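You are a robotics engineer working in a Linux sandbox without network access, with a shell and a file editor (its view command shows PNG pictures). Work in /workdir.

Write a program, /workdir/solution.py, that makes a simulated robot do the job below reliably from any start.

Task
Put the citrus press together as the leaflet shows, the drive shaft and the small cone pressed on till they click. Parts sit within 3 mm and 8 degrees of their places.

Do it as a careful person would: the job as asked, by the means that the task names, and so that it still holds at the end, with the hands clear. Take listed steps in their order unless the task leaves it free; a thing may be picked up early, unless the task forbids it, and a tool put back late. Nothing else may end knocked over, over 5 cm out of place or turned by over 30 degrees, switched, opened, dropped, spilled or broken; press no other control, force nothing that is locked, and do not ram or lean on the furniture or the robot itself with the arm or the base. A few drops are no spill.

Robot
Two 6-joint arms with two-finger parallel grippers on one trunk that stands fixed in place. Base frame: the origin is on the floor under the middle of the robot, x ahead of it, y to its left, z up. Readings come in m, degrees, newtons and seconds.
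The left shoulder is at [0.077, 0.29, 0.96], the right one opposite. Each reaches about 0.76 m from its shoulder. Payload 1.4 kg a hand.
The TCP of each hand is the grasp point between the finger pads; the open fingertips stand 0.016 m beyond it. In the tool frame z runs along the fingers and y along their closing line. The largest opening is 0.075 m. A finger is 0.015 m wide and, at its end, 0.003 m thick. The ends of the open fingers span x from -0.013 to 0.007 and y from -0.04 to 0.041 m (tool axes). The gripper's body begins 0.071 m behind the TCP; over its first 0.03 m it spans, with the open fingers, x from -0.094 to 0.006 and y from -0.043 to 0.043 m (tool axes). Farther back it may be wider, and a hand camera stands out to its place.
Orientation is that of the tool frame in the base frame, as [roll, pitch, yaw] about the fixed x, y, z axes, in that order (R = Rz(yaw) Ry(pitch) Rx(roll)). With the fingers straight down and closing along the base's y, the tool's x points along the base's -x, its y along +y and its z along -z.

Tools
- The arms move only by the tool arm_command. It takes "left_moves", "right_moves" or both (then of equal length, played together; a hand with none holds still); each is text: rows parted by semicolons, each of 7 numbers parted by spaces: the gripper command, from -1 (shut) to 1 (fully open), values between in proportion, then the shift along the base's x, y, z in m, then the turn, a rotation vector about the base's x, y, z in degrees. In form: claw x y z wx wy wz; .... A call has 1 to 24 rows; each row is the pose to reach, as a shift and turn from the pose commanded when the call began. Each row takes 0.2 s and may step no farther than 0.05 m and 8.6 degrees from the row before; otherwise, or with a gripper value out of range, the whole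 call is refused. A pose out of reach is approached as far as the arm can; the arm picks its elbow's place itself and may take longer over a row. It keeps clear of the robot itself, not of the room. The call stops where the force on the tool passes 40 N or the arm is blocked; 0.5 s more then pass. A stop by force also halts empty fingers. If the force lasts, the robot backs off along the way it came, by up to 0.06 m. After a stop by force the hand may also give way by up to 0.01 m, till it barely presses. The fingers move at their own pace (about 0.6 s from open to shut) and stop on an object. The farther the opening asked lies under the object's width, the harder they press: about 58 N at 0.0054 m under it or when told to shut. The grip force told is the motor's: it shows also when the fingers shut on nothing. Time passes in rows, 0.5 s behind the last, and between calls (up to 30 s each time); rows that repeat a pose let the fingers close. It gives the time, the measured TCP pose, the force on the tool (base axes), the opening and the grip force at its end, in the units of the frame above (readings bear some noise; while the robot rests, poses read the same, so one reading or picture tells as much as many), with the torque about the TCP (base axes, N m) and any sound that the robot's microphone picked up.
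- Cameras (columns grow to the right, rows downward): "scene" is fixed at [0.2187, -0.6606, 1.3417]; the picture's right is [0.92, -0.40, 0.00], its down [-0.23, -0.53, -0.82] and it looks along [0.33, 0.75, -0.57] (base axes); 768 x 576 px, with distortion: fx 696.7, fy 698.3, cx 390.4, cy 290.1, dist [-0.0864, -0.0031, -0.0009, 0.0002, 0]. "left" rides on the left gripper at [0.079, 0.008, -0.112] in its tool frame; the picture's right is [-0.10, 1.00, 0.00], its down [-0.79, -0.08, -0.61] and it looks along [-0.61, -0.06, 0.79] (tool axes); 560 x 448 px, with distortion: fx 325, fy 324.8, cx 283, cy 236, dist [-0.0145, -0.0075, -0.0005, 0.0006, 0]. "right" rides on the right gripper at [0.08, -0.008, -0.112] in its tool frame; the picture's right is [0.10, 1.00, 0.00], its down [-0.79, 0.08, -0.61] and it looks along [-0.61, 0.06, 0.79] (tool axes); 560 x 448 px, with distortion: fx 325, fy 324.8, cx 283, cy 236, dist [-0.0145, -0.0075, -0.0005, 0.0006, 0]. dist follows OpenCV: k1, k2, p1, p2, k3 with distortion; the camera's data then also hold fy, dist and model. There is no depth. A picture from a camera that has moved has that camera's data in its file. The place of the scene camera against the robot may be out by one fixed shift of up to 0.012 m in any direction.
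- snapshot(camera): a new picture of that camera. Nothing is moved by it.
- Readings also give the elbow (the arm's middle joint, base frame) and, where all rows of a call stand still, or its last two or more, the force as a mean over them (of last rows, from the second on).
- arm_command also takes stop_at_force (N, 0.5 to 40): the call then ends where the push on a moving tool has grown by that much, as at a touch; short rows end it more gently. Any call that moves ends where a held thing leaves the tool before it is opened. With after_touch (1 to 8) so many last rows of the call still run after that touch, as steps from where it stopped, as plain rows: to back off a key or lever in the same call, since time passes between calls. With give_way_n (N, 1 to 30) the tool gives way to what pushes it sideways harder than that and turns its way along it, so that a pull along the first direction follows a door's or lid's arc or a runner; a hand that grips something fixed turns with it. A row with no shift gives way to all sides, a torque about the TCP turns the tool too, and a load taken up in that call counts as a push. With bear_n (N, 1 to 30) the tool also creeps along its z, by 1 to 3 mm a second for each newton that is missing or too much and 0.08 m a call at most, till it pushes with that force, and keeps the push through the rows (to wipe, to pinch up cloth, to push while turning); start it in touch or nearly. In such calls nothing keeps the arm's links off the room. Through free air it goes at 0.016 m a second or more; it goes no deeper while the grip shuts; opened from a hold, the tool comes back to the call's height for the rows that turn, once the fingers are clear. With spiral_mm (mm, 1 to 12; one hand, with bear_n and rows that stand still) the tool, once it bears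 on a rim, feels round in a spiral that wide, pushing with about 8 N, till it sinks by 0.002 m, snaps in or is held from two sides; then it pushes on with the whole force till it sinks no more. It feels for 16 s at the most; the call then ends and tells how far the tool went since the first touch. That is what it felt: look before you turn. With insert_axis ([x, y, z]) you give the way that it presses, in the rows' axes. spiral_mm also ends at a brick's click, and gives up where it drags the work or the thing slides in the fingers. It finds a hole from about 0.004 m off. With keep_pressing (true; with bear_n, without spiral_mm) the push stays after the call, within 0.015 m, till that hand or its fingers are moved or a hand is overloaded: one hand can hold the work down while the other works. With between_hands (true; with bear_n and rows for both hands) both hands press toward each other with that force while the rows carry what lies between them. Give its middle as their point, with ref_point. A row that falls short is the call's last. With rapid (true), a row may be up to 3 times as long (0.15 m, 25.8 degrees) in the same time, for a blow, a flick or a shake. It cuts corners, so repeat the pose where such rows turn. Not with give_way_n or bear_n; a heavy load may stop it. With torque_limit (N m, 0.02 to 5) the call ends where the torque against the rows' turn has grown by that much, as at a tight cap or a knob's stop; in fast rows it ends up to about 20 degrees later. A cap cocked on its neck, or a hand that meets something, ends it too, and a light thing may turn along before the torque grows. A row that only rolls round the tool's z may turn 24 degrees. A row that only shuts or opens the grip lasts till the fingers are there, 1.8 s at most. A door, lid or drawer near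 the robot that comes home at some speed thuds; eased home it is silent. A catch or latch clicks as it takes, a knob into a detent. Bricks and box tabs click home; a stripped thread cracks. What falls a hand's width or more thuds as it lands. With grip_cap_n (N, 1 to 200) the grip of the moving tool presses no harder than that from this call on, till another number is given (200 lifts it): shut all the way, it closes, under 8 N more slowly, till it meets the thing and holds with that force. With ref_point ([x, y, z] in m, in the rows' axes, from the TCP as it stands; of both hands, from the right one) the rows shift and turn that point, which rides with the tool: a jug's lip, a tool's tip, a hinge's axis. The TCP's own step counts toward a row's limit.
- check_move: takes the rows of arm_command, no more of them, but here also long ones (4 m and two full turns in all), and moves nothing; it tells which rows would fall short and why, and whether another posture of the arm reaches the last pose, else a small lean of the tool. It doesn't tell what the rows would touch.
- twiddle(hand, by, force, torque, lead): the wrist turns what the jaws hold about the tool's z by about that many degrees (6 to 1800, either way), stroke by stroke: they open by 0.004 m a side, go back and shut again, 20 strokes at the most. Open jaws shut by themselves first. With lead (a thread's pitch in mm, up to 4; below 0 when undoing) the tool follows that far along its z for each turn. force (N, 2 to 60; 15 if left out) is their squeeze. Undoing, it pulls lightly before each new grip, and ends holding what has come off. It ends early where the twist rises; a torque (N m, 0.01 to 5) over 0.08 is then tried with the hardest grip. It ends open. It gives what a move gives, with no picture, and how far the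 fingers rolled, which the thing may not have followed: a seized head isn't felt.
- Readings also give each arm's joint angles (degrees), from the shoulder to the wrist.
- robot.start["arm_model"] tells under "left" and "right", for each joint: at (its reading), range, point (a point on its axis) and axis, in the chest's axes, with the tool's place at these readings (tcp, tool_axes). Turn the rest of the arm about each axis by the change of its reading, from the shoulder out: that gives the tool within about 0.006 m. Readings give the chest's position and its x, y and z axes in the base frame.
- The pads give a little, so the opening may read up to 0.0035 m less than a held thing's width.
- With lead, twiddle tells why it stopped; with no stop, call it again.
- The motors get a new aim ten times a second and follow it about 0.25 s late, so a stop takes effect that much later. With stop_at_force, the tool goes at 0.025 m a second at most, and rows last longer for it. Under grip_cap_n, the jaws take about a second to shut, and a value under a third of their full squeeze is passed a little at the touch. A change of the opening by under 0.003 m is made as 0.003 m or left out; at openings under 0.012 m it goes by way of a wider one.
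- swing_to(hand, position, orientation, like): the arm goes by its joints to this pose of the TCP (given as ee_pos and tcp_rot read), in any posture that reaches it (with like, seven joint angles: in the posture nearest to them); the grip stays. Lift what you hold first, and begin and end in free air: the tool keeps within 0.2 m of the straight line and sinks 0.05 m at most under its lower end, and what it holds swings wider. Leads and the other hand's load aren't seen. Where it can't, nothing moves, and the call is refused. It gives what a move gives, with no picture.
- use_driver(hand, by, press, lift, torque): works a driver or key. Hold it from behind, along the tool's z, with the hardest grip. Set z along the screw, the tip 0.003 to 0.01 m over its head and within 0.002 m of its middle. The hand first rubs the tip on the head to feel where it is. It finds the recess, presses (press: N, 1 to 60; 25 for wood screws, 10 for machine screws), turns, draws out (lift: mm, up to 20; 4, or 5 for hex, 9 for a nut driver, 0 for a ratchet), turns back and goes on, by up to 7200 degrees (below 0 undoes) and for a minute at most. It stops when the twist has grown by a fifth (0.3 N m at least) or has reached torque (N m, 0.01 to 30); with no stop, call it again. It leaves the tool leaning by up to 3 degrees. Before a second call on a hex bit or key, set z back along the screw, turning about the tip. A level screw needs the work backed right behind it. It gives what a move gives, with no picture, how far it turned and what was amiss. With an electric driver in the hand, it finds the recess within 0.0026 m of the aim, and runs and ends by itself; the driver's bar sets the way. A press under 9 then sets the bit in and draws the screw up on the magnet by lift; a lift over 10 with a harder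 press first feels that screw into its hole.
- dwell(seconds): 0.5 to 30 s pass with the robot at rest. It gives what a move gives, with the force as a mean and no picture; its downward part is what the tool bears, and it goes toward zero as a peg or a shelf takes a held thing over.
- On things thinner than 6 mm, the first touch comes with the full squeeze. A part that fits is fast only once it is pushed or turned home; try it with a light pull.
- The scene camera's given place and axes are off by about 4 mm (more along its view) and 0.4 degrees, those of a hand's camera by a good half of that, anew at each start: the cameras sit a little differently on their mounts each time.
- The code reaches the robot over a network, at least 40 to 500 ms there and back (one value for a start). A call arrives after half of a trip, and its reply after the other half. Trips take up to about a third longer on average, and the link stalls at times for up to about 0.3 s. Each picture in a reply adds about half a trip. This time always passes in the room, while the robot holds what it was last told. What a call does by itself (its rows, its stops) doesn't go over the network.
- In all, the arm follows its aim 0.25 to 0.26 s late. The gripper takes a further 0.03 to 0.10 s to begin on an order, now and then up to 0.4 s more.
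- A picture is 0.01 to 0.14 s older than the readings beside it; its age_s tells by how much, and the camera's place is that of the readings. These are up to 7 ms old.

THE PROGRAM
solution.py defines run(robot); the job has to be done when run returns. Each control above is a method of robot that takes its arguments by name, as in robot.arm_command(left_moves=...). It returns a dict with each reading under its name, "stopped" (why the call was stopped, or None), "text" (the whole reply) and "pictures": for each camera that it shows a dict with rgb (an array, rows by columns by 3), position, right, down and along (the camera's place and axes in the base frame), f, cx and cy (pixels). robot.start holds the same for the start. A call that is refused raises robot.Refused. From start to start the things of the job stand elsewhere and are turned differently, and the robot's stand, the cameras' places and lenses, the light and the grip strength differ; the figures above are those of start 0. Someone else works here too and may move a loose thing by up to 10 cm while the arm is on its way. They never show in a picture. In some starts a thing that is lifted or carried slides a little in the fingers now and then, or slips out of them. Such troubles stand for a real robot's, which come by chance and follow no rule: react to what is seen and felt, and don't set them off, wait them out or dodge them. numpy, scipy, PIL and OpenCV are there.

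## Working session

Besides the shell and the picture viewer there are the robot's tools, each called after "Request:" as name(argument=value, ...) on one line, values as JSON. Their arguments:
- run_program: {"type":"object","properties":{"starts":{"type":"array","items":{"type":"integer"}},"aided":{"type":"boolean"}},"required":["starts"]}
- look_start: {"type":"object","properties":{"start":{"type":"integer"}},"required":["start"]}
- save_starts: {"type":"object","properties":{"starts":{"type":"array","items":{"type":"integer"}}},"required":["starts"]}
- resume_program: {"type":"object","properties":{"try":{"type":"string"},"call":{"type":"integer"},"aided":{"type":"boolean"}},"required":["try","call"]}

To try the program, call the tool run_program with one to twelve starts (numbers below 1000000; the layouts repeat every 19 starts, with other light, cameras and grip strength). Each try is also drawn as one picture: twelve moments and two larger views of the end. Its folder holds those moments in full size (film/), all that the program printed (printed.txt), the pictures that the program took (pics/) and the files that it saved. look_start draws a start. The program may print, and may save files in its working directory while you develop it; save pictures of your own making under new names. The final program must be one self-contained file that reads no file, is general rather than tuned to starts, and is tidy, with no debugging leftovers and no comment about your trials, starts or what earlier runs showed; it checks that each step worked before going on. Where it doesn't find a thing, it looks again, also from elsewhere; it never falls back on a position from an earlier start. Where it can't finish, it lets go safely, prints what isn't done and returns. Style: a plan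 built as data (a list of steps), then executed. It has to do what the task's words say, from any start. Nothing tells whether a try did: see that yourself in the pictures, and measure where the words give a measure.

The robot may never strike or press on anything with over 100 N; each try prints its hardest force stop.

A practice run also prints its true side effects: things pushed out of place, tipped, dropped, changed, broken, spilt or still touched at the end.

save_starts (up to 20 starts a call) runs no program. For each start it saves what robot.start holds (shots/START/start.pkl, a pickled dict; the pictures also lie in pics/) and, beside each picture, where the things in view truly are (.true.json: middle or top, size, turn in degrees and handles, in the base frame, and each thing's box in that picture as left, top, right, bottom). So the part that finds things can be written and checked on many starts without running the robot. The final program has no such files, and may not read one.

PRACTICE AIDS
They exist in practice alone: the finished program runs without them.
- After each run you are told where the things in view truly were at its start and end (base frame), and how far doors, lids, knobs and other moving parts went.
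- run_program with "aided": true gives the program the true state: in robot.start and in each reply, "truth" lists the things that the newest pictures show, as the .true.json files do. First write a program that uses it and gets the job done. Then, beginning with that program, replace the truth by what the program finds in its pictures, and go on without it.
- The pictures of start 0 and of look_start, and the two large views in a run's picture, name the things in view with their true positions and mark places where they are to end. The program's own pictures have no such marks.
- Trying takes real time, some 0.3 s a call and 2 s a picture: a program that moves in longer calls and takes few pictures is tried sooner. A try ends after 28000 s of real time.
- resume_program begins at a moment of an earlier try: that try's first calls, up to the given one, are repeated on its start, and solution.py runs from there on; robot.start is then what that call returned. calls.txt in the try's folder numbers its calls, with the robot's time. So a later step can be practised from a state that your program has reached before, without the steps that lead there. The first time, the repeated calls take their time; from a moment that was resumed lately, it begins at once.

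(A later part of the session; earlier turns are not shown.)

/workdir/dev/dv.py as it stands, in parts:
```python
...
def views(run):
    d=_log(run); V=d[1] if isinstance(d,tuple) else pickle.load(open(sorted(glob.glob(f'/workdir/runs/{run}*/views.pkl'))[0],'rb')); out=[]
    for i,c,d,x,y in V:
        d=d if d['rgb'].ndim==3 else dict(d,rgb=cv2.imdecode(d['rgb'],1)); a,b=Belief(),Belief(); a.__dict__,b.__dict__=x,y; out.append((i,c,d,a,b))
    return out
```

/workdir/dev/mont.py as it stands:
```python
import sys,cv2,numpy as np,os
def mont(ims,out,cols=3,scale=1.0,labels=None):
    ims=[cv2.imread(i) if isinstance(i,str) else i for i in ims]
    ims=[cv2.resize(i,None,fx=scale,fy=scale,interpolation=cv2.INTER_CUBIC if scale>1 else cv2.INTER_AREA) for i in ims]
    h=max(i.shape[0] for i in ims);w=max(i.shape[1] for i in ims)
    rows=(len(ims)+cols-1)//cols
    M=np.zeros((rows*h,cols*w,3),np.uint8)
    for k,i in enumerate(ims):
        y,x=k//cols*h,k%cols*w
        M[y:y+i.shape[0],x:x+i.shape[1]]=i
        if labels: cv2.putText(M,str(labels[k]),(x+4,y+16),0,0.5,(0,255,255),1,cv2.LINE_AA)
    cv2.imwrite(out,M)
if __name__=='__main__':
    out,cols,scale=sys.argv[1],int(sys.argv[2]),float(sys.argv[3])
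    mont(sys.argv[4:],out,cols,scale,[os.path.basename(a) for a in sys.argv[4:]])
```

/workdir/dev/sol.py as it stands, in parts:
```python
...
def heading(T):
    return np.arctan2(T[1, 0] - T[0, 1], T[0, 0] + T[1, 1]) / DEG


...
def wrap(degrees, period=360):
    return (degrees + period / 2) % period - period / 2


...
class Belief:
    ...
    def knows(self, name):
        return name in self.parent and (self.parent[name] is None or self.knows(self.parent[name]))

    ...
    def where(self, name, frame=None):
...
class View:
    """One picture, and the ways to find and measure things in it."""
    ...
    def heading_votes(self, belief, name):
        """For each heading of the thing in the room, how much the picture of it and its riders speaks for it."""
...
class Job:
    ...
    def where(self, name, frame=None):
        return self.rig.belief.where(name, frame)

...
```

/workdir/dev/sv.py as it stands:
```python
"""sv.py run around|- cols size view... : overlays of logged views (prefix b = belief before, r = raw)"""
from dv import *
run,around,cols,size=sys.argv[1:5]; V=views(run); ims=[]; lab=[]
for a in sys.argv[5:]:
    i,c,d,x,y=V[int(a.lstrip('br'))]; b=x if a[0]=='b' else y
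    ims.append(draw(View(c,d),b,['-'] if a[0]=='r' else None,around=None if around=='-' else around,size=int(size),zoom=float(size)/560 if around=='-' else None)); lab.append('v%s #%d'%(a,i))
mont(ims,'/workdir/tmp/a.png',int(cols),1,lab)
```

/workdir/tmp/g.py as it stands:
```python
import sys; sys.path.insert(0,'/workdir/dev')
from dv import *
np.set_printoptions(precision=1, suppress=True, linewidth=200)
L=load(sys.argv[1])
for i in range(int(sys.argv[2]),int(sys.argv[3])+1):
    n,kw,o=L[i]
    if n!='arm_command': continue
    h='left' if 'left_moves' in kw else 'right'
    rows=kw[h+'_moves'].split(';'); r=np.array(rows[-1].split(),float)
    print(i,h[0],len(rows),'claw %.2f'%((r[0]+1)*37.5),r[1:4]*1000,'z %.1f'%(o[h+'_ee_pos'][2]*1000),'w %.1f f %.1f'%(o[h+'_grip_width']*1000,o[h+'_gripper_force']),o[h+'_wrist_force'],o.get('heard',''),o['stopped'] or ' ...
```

View /workdir/tmp/a.png

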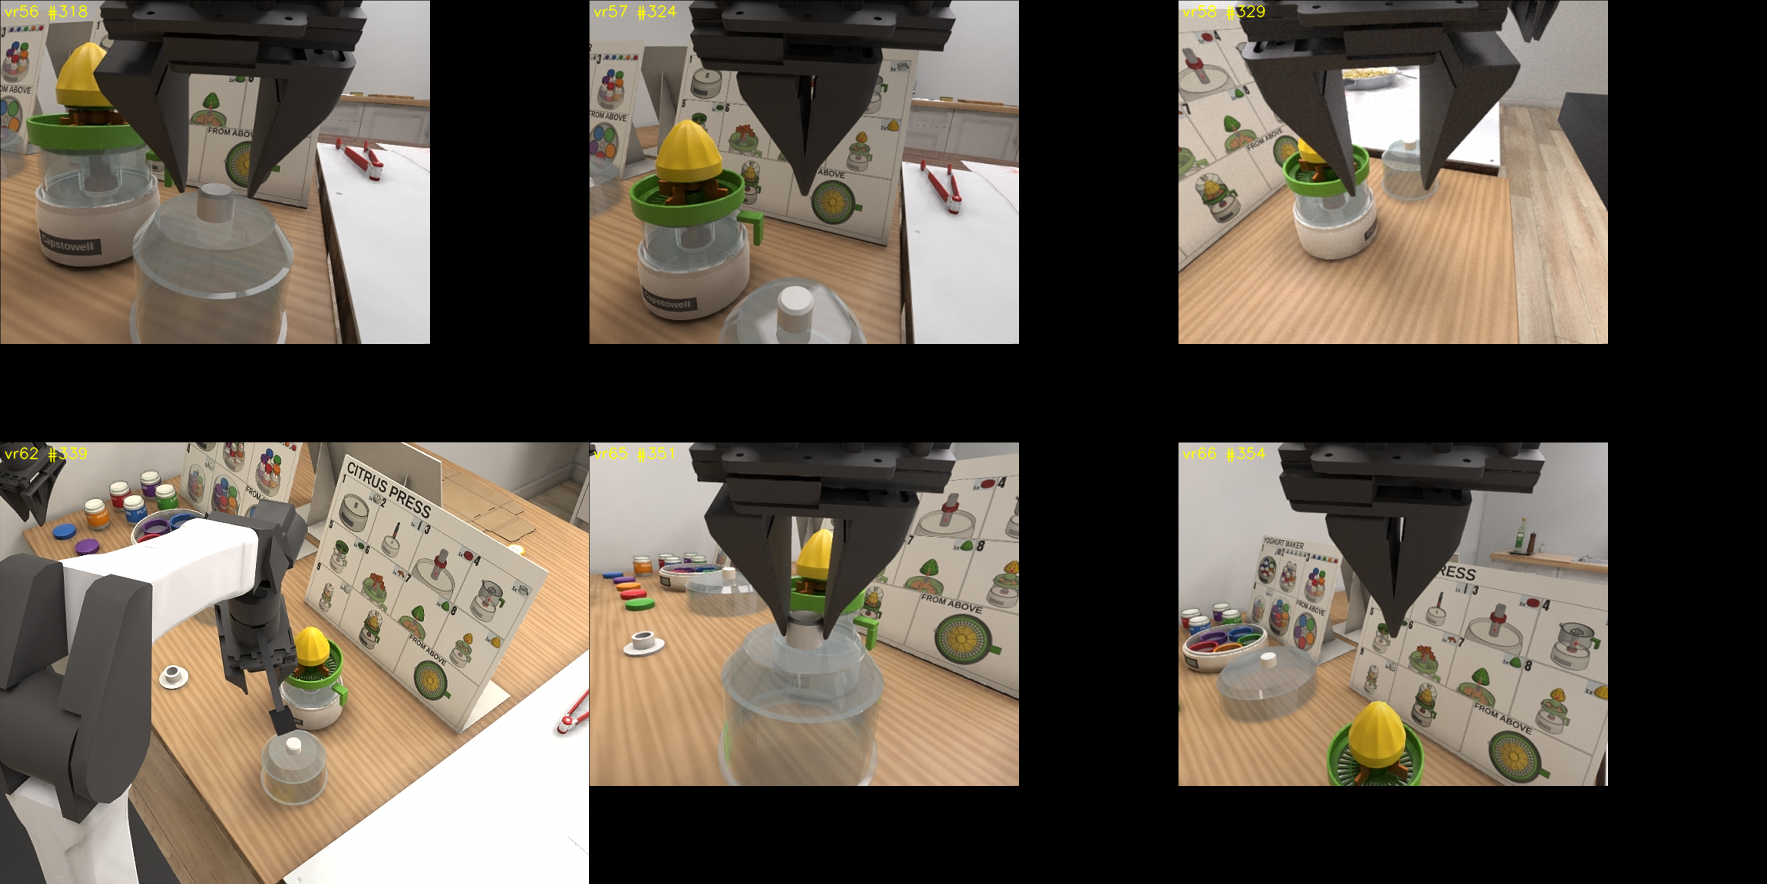

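```bash
cd /workdir; python tmp/g.py 015_start24 259 268; grep -A8 "#254 PICK" runs/015_start24/printed.txt | cut -c1-160; cat > tmp/h1.py <<'E'
import sys; sys.path.insert(0,'/workdir/dev')
from dv import *
np.set_printoptions(precision=0, suppress=True, linewidth=250)
V=views(sys.argv[1]); tot=0
for k in range(int(sys.argv[2])):
    i,c,d,x,y=V[k]
    b=V[1][3] if k==0 else y
    if not b.knows('base'): continue
    v=View(c,d); vt=v.heading_votes(b,'base'); tot=tot+vt
    print(k,c,'belief %.0f'%heading(b.where('base')),'best',wrap(vt.argmax()*5),'total',wrap(tot.argmax()*5)); print('   ',vt.reshape(-1,2).max(1))
E
python tmp/h1.py 015_start27 10; python dev/sv.py 015_start27 base 3 400 0 1 2 3 4 8
```

```text
259 r 2 claw 57.00 [ 1.6  1.1 -0.1] z 808.1 w 56.8 f 0.0 [-0.1, -1.3, 0.1]  
260 r 5 claw 57.00 [ -0.7  -0.5 -37.6] z 771.7 w 56.8 f 0.0 [0.6, 0.7, 0.8]  
262 r 2 claw 57.00 [-1.7  0.6 -9.2] z 761.7 w 56.8 f 0.2 [-0.3, -1.6, 0.5]  
263 r 2 claw 57.00 [-1.3  1.2 -0. ] z 761.9 w 56.8 f 0.1 [0.0, 0.9, 0.7]  
264 r 2 claw 57.00 [-1.5 -0.3  0. ] z 760.3 w 56.8 f 0.0 [-0.2, 0.3, 0.5]  
265 r 2 claw 57.00 [-0.1  1.1  2.2] z 761.8 w 56.8 f 0.1 [1.5, 2.4, -1.0]  
266 r 6 claw 0.00 [0. 0. 0.] z 761.4 w 45.8 f 59.1 [0.7, 0.3, -0.3]  
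267 r 2 claw 0.00 [ 0.8 -1.1  2.3] z 761.8 w 45.6 f 59.2 [0.6, 0.9, -0.2]  
268 r 6 claw 57.00 [0. 0. 0.] z 761.5 w 56.8 f 0.0 [-0.4, 0.5, -0.7]  
#254 PICK small cone right cost 1.5 yaw 60 lean 22 stop None
#257  v47 r cons 0.88(6.5) domy 0.80(5.9)
#261  v48 r domy 0.80(1.6) cons 0.80(2.1)
small cone: the fingers missed it
#269 PICK small cone right cost 1.9 yaw 90 lean 22 stop None
#271  v49 r cons 1.07(3.0) domy 0.92(2.9)
#274  v50 r cons 0.87(1.2) domy 0.77(1.2)
#281  v51 r cons 0.86(2.3) domy 0.80(0.9)
#281    in hand [ 4.3  0.  22.4] lean 21.6 w 40.0 f 59.0
0 scene belief -83 best -80.0 total -80.0
    [ 2.  2.  2.  5.  6.  9. 10. 13. 13. 11. 10.  7.  6.  6.  7.  7.  9.  8.  9.  9.  7.  6.  9. 13. 13. 17. 17. 19. 23. 17. 12. 10.  8.  6.  4.  1.]
1 left belief -81 best -115.0 total -80.0
    [ 4.  3.  5.  4.  4.  3.  5.  4.  5.  4.  3.  5.  6.  3.  1.  1.  2.  2.  5.  6. 11. 11. 14. 14. 16. 14. 15. 15. 13. 10.  9.  7.  6.  7.  7.  5.]
2 right belief -81 best -90.0 total -80.0
    [ 7.  6.  7.  7.  7.  8.  7.  5.  7.  7.  7.  6.  4.  3.  3.  4.  5.  7.  7.  7.  6.  7. 10. 11. 12. 14. 17. 21. 17. 13.  7.  3.  1. -0. -0.  4.]
3 left belief -81 best 105.0 total -85.0
    [10. 11.  9.  7.  4.  3.  5.  6.  8. 13. 16. 11.  6.  1. -4. -2. -3. -4.  0.  4.  3.  3.  2.  3. 10. 11. 12. 13. 14. 11. 13.  7.  3.  5.  6.  8.]
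4 right belief -81 best 75.0 total -90.0
    [-3. -0. -0. -0.  3.  6.  9. 14. 12. 10.  9.  6.  6.  5.  5.  6.  9.  9. 10.  9.  6.  6.  6.  9.  9. 10.  8.  8.  8.  7.  5. -0. -1. -2. -2. -3.]
5 left belief -81 best -125.0 total -90.0
    [ 0.  0.  0.  0.  0.  0.  0.  0.  0.  0.  0.  0.  0.  0.  0. -1. -2. -3. -3. -3. -3. -2.  1.  5.  4.  4.  4.  2.  1.  0.  0.  0.  0.  0.  0.  0.]
6 left belief -81 best 0.0 total -90.0
    [0. 0. 0. 0. 0. 0. 0. 0. 0. 0. 0. 0. 0. 0. 0. 0. 0. 0. 0. 0. 0. 0. 0. 0. 0. 0. 0. 0. 0. 0. 0. 0. 0. 0. 0. 0.]
7 left belief -81 best 0.0 total -90.0
    [0. 0. 0. 0. 0. 0. 0. 0. 0. 0. 0. 0. 0. 0. 0. 0. 0. 0. 0. 0. 0. 0. 0. 0. 0. 0. 0. 0. 0. 0. 0. 0. 0. 0. 0. 0.]
8 left belief -82 best 115.0 total -90.0
    [10.  6.  2. -0.  2.  8. 14. 19. 28. 31. 33. 34. 27. 23. 20. 17. 16. 20. 20. 17. 11.  3. -1.  1.  3.  5.  9. 10.  6.  2. -0. -1.  1.  3.  5.  9.]
9 left belief -87 best 100.0 total 100.0
    [ 5.  4.  1.  2.  7. 12. 14. 17. 30. 34. 44. 32. 29. 27. 18. 11. 10. 13. 14. 11.  2. -1. -1. -1. -0.  0.  3.  5.  4.  1. -1. -1. -1. -0.  0.  3.]Traceback (most recent call last):
  File "/workdir/dev/sv.py", line 6, in <module>
    ims.append(draw(View(c,d),b,['-'] if a[0]=='r' else None,around=None if around=='-' else around,size=int(size),zoom=float(size)/560 if around=='-' else None)); lab.append('v%s #%d'%(a,i))
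               ~~~~^^^^^^^^^^^^^^^^^^^^^^^^^^^^^^^^^^^^^^^^^^^^^^^^^^^^^^^^^^^^^^^^^^^^^^^^^^^^^^^^^^^^^^^^^^^^^^^^^^^^^^^^^^^^^^^^^^^^^^^^^^^^^^^^^^^^^^^^^^^^^^
  File "/workdir/dev/dv.py", line 21, in draw
    P=v.pixel(carry(b.where(around,v.lens),SHAPES[around].skin(0.005))); lo,hi=P.min(0),P.max(0); c=(lo+hi)/2; k=zoom or size/((hi-lo).max()*1.15+14); dim=(size,size)
                    ~~~~~~~^^^^^^^^^^^^^^^
  File "/workdir/dev/sol.py", line 468, in where
    return inverse(self.where(frame)) @ self.where(name)
                                        ~~~~~~~~~~^^^^^^
  File "/workdir/dev/sol.py", line 472, in where
    raise Trouble(f'the {name} is not where it was')
sol.Trouble: the base is not where it was
```

```bash
cd /workdir && ls && wc -l dev/src/* && cat dev/build.sh dev/ed.py dev/hook.py
```

```text
dev
pics
runs
shots
solution.py
start0
tmp
  178 dev/src/10_math.py
  190 dev/src/20_shapes.py
  172 dev/src/30_belief.py
  332 dev/src/40_vision.py
  274 dev/src/50_plan.py
  188 dev/src/60_rig.py
  440 dev/src/70_job.py
 1774 total
#!/bin/bash
# build.sh [extra files]: solution.py = sources + extras; dev/sol.py = sources only (for offline tests)
cd /workdir; cat dev/src/*.py > dev/sol.py; cat dev/src/*.py "$@" > solution.py
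M='dev/src/10_math.py'; S='dev/src/20_shapes.py'; B='dev/src/30_belief.py'; V='dev/src/40_vision.py'; P='dev/src/50_plan.py'; R='dev/src/60_rig.py'; J='dev/src/70_job.py'; H='dev/hook.py'
def sub(path, old, new, count=1):
    s=open(path).read(); assert s.count(old)>=1, (path, old); open(path,'w').write(s.replace(old,new,count))
def cut(path, a, b, new):
    s=open(path).read(); i=s.index(a); j=s.index(b,i+1); open(path,'w').write(s[:i]+new+s[j:])


# ---- development hook
import pickle as _pk, time as _time, traceback as _tb
np.set_printoptions(precision=1, suppress=True, linewidth=200)
LOG = []; VIEWS = []; _T0 = _time.time()
_STD = ('t:', 'left_', 'right_', 'chest', 'left joints allow', 'right joints allow')
class Proxy:
    def __init__(s, r): s.r = r; s.start = r.start; s.Refused = r.Refused; LOG.append(('start', {}, r.start))
    def __getattr__(s, name):
        def call(**kw):
            out = getattr(s.r, name)(**kw); LOG.append((name, kw, {k: v for k, v in out.items() if k != 'pictures'}))
            if name != 'snapshot':
                extra = [l for l in out['text'].split('\n') if not l.startswith(_STD)]
                opt = {k: v for k, v in kw.items() if not k.endswith('_moves') and k != 'insert_axis'}
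                h = 'left' if 'left_moves' in kw else 'right'
                if extra or opt: say(h[0], opt, 'F', out[h + '_wrist_force'], 'w', out[h + '_grip_width'], out[h + '_gripper_force'], extra or '')
            return out
        return call
def say(*a): print('#%d' % (len(LOG) - 1), *a, flush=True)
def short(n): return n.split()[-1][:3] + n[0]
def _wrap(cls, name, after=None, before=None):
    f = getattr(cls, name)
    def g(s, *a, **k):
        if before: before(s, *a, **k)
        r = f(s, *a, **k)
        if after: after(s, r, *a, **k)
        return r
    setattr(cls, name, g)
_track = Rig.track
def _t(s, view, *a, **k):
    before = s.belief.copy(); seen = _track(s, view, *a, **k)
    VIEWS.append((len(LOG) - 1, view.camera, dict(view.data, rgb=cv2.imencode('.png', view.data['rgb'])[1]), before, s.belief.copy()))
    say(' v%d' % (len(VIEWS) - 1), view.camera[0], ' '.join('%s %.2f(%.1f)' % (short(n), q, 1000 * np.linalg.norm(s.belief.where(n, view.lens)[:3, 3] - before.where(n, view.lens)[:3, 3])) for n, q in seen.items()))
    return seen
Rig.track = _t
def rel(job, a, b):
    if not job.rig.belief.knows(a) or (b and not job.rig.belief.knows(b)): return '?'
    T = job.where(a, b); return '%s in %s: %s tilt %.1f head %.1f' % (short(a), b, T[:3, 3] * 1000, tilt(T), heading(T))
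def inhand(job):
    p = job.step.part; h = job.rig.holder(p); T = job.where(p, h)
    return 'in hand %s lean %.1f w %.1f f %.1f' % (T[:3, 3] * 1000, np.arctan2(-T[0, 2], -T[2, 2]) / DEG, job.rig.belief.opening[h] * 1000, job.rig.reading[h + '_gripper_force'])
_wrap(Rig, 'search', lambda s, r, view, name, *a: (r or len(VIEWS) > 3) and say('  search', view.camera[0], name, r and (s.belief.parent[name], s.belief.where(name)[:3, 3] * 1000)))
_wrap(Rig, 'refit', lambda s, r, view, name, *a: say('  refit', name, '%.2f' % r))
_wrap(Rig, 'thread', lambda s, r, hand, name, goal, h: say('  thread', h, r, s.miss(name, goal)))
def strain(r, h): return gap(read_pose(r.reading, h), r.command[h]) / (MM, MM, MM, DEG, DEG, DEG)
_wrap(Rig, 'travel', lambda s, r, h, g: np.abs(strain(s, h)[:3]).max() > 11 and say('  STRAIN', strain(s, h)))
_wrap(Rig, 'wiggle', lambda s, r, h, *a: say('  WIGGLE', strain(s, h)))
_wrap(Rig, 'press', lambda s, r, h, st, p, f: say('  press', f, 'F', s.reading.get(h + '_mean force'), 'moved', gap(link_poses(h, st)[-1], read_pose(s.reading, h)) / (MM, MM, MM, DEG, DEG, DEG)))
_wrap(Job, 'watch', lambda s, r: say('  ', inhand(s)))
_wrap(Job, 'pick', before=lambda s, m: say('PICK', m.step.part, m.hand, 'cost %.1f' % m.cost, 'yaw %d lean %d' % (heading(s.where(s.step.part) @ m.grasp @ turn(Y, 180)), 180 - tilt(m.grasp)), 'stop', None if m.stop is None else (m.stop[:2, 3] * 1000, round(heading(m.stop)))))
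_wrap(Job, 'push_home', lambda s, r, t: say('  home', s.rig.miss(s.step.part, s.goal(t))))
_wrap(Job, 'inspect', lambda s, r: say('  socket', rel(s, s.step.part, s.rig.holder(s.step.part))))
_wrap(Job, 'survey', lambda s, r: (say('SURVEY', np.array(s.rig.bounds) * 1000, rel(s, 'base', None), s.missing()), checkpoint(s, 'survey')))
_wrap(Job, 'carry_out', lambda s, r, step: (say('DONE' if r else 'FAILED', rel(s, step.part, 'base'), 't %.0f real %.0f' % (s.rig.reading['t'], _time.time() - _T0)), checkpoint(s, short(step.part))))
def dump():
    _pk.dump((LOG, [(i, c, d, x.__dict__, y.__dict__) for i, c, d, x, y in VIEWS]), open('log.pkl', 'wb'))
def checkpoint(job, tag):
    r = job.rig; n = max(i for i, l in enumerate(LOG) if l[0] != 'snapshot')
    _pk.dump((r.belief.__dict__, {k: v for k, v in r.__dict__.items() if k not in ('robot', 'belief')}, job.done), open('cp_%s_%d.pkl' % (tag, n), 'wb'))
def restore(robot, path):
    b, rd, done = _pk.load(open(path, 'rb')); job = Job.__new__(Job); job.done = done; job.step = None; job.sweeps = Counter()
    r = job.rig = Rig.__new__(Rig); r.belief = Belief(); r.belief.__dict__ = b; r.__dict__.update(rd); r.robot = robot; r.__dict__.setdefault('command', {h: read_pose(robot.start, h) for h in SIDE}); return job
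_run = run
def run(robot):
    try: _run(Proxy(robot))
    except Exception: _tb.print_exc(file=__import__('sys').stdout)
    finally: dump()
```

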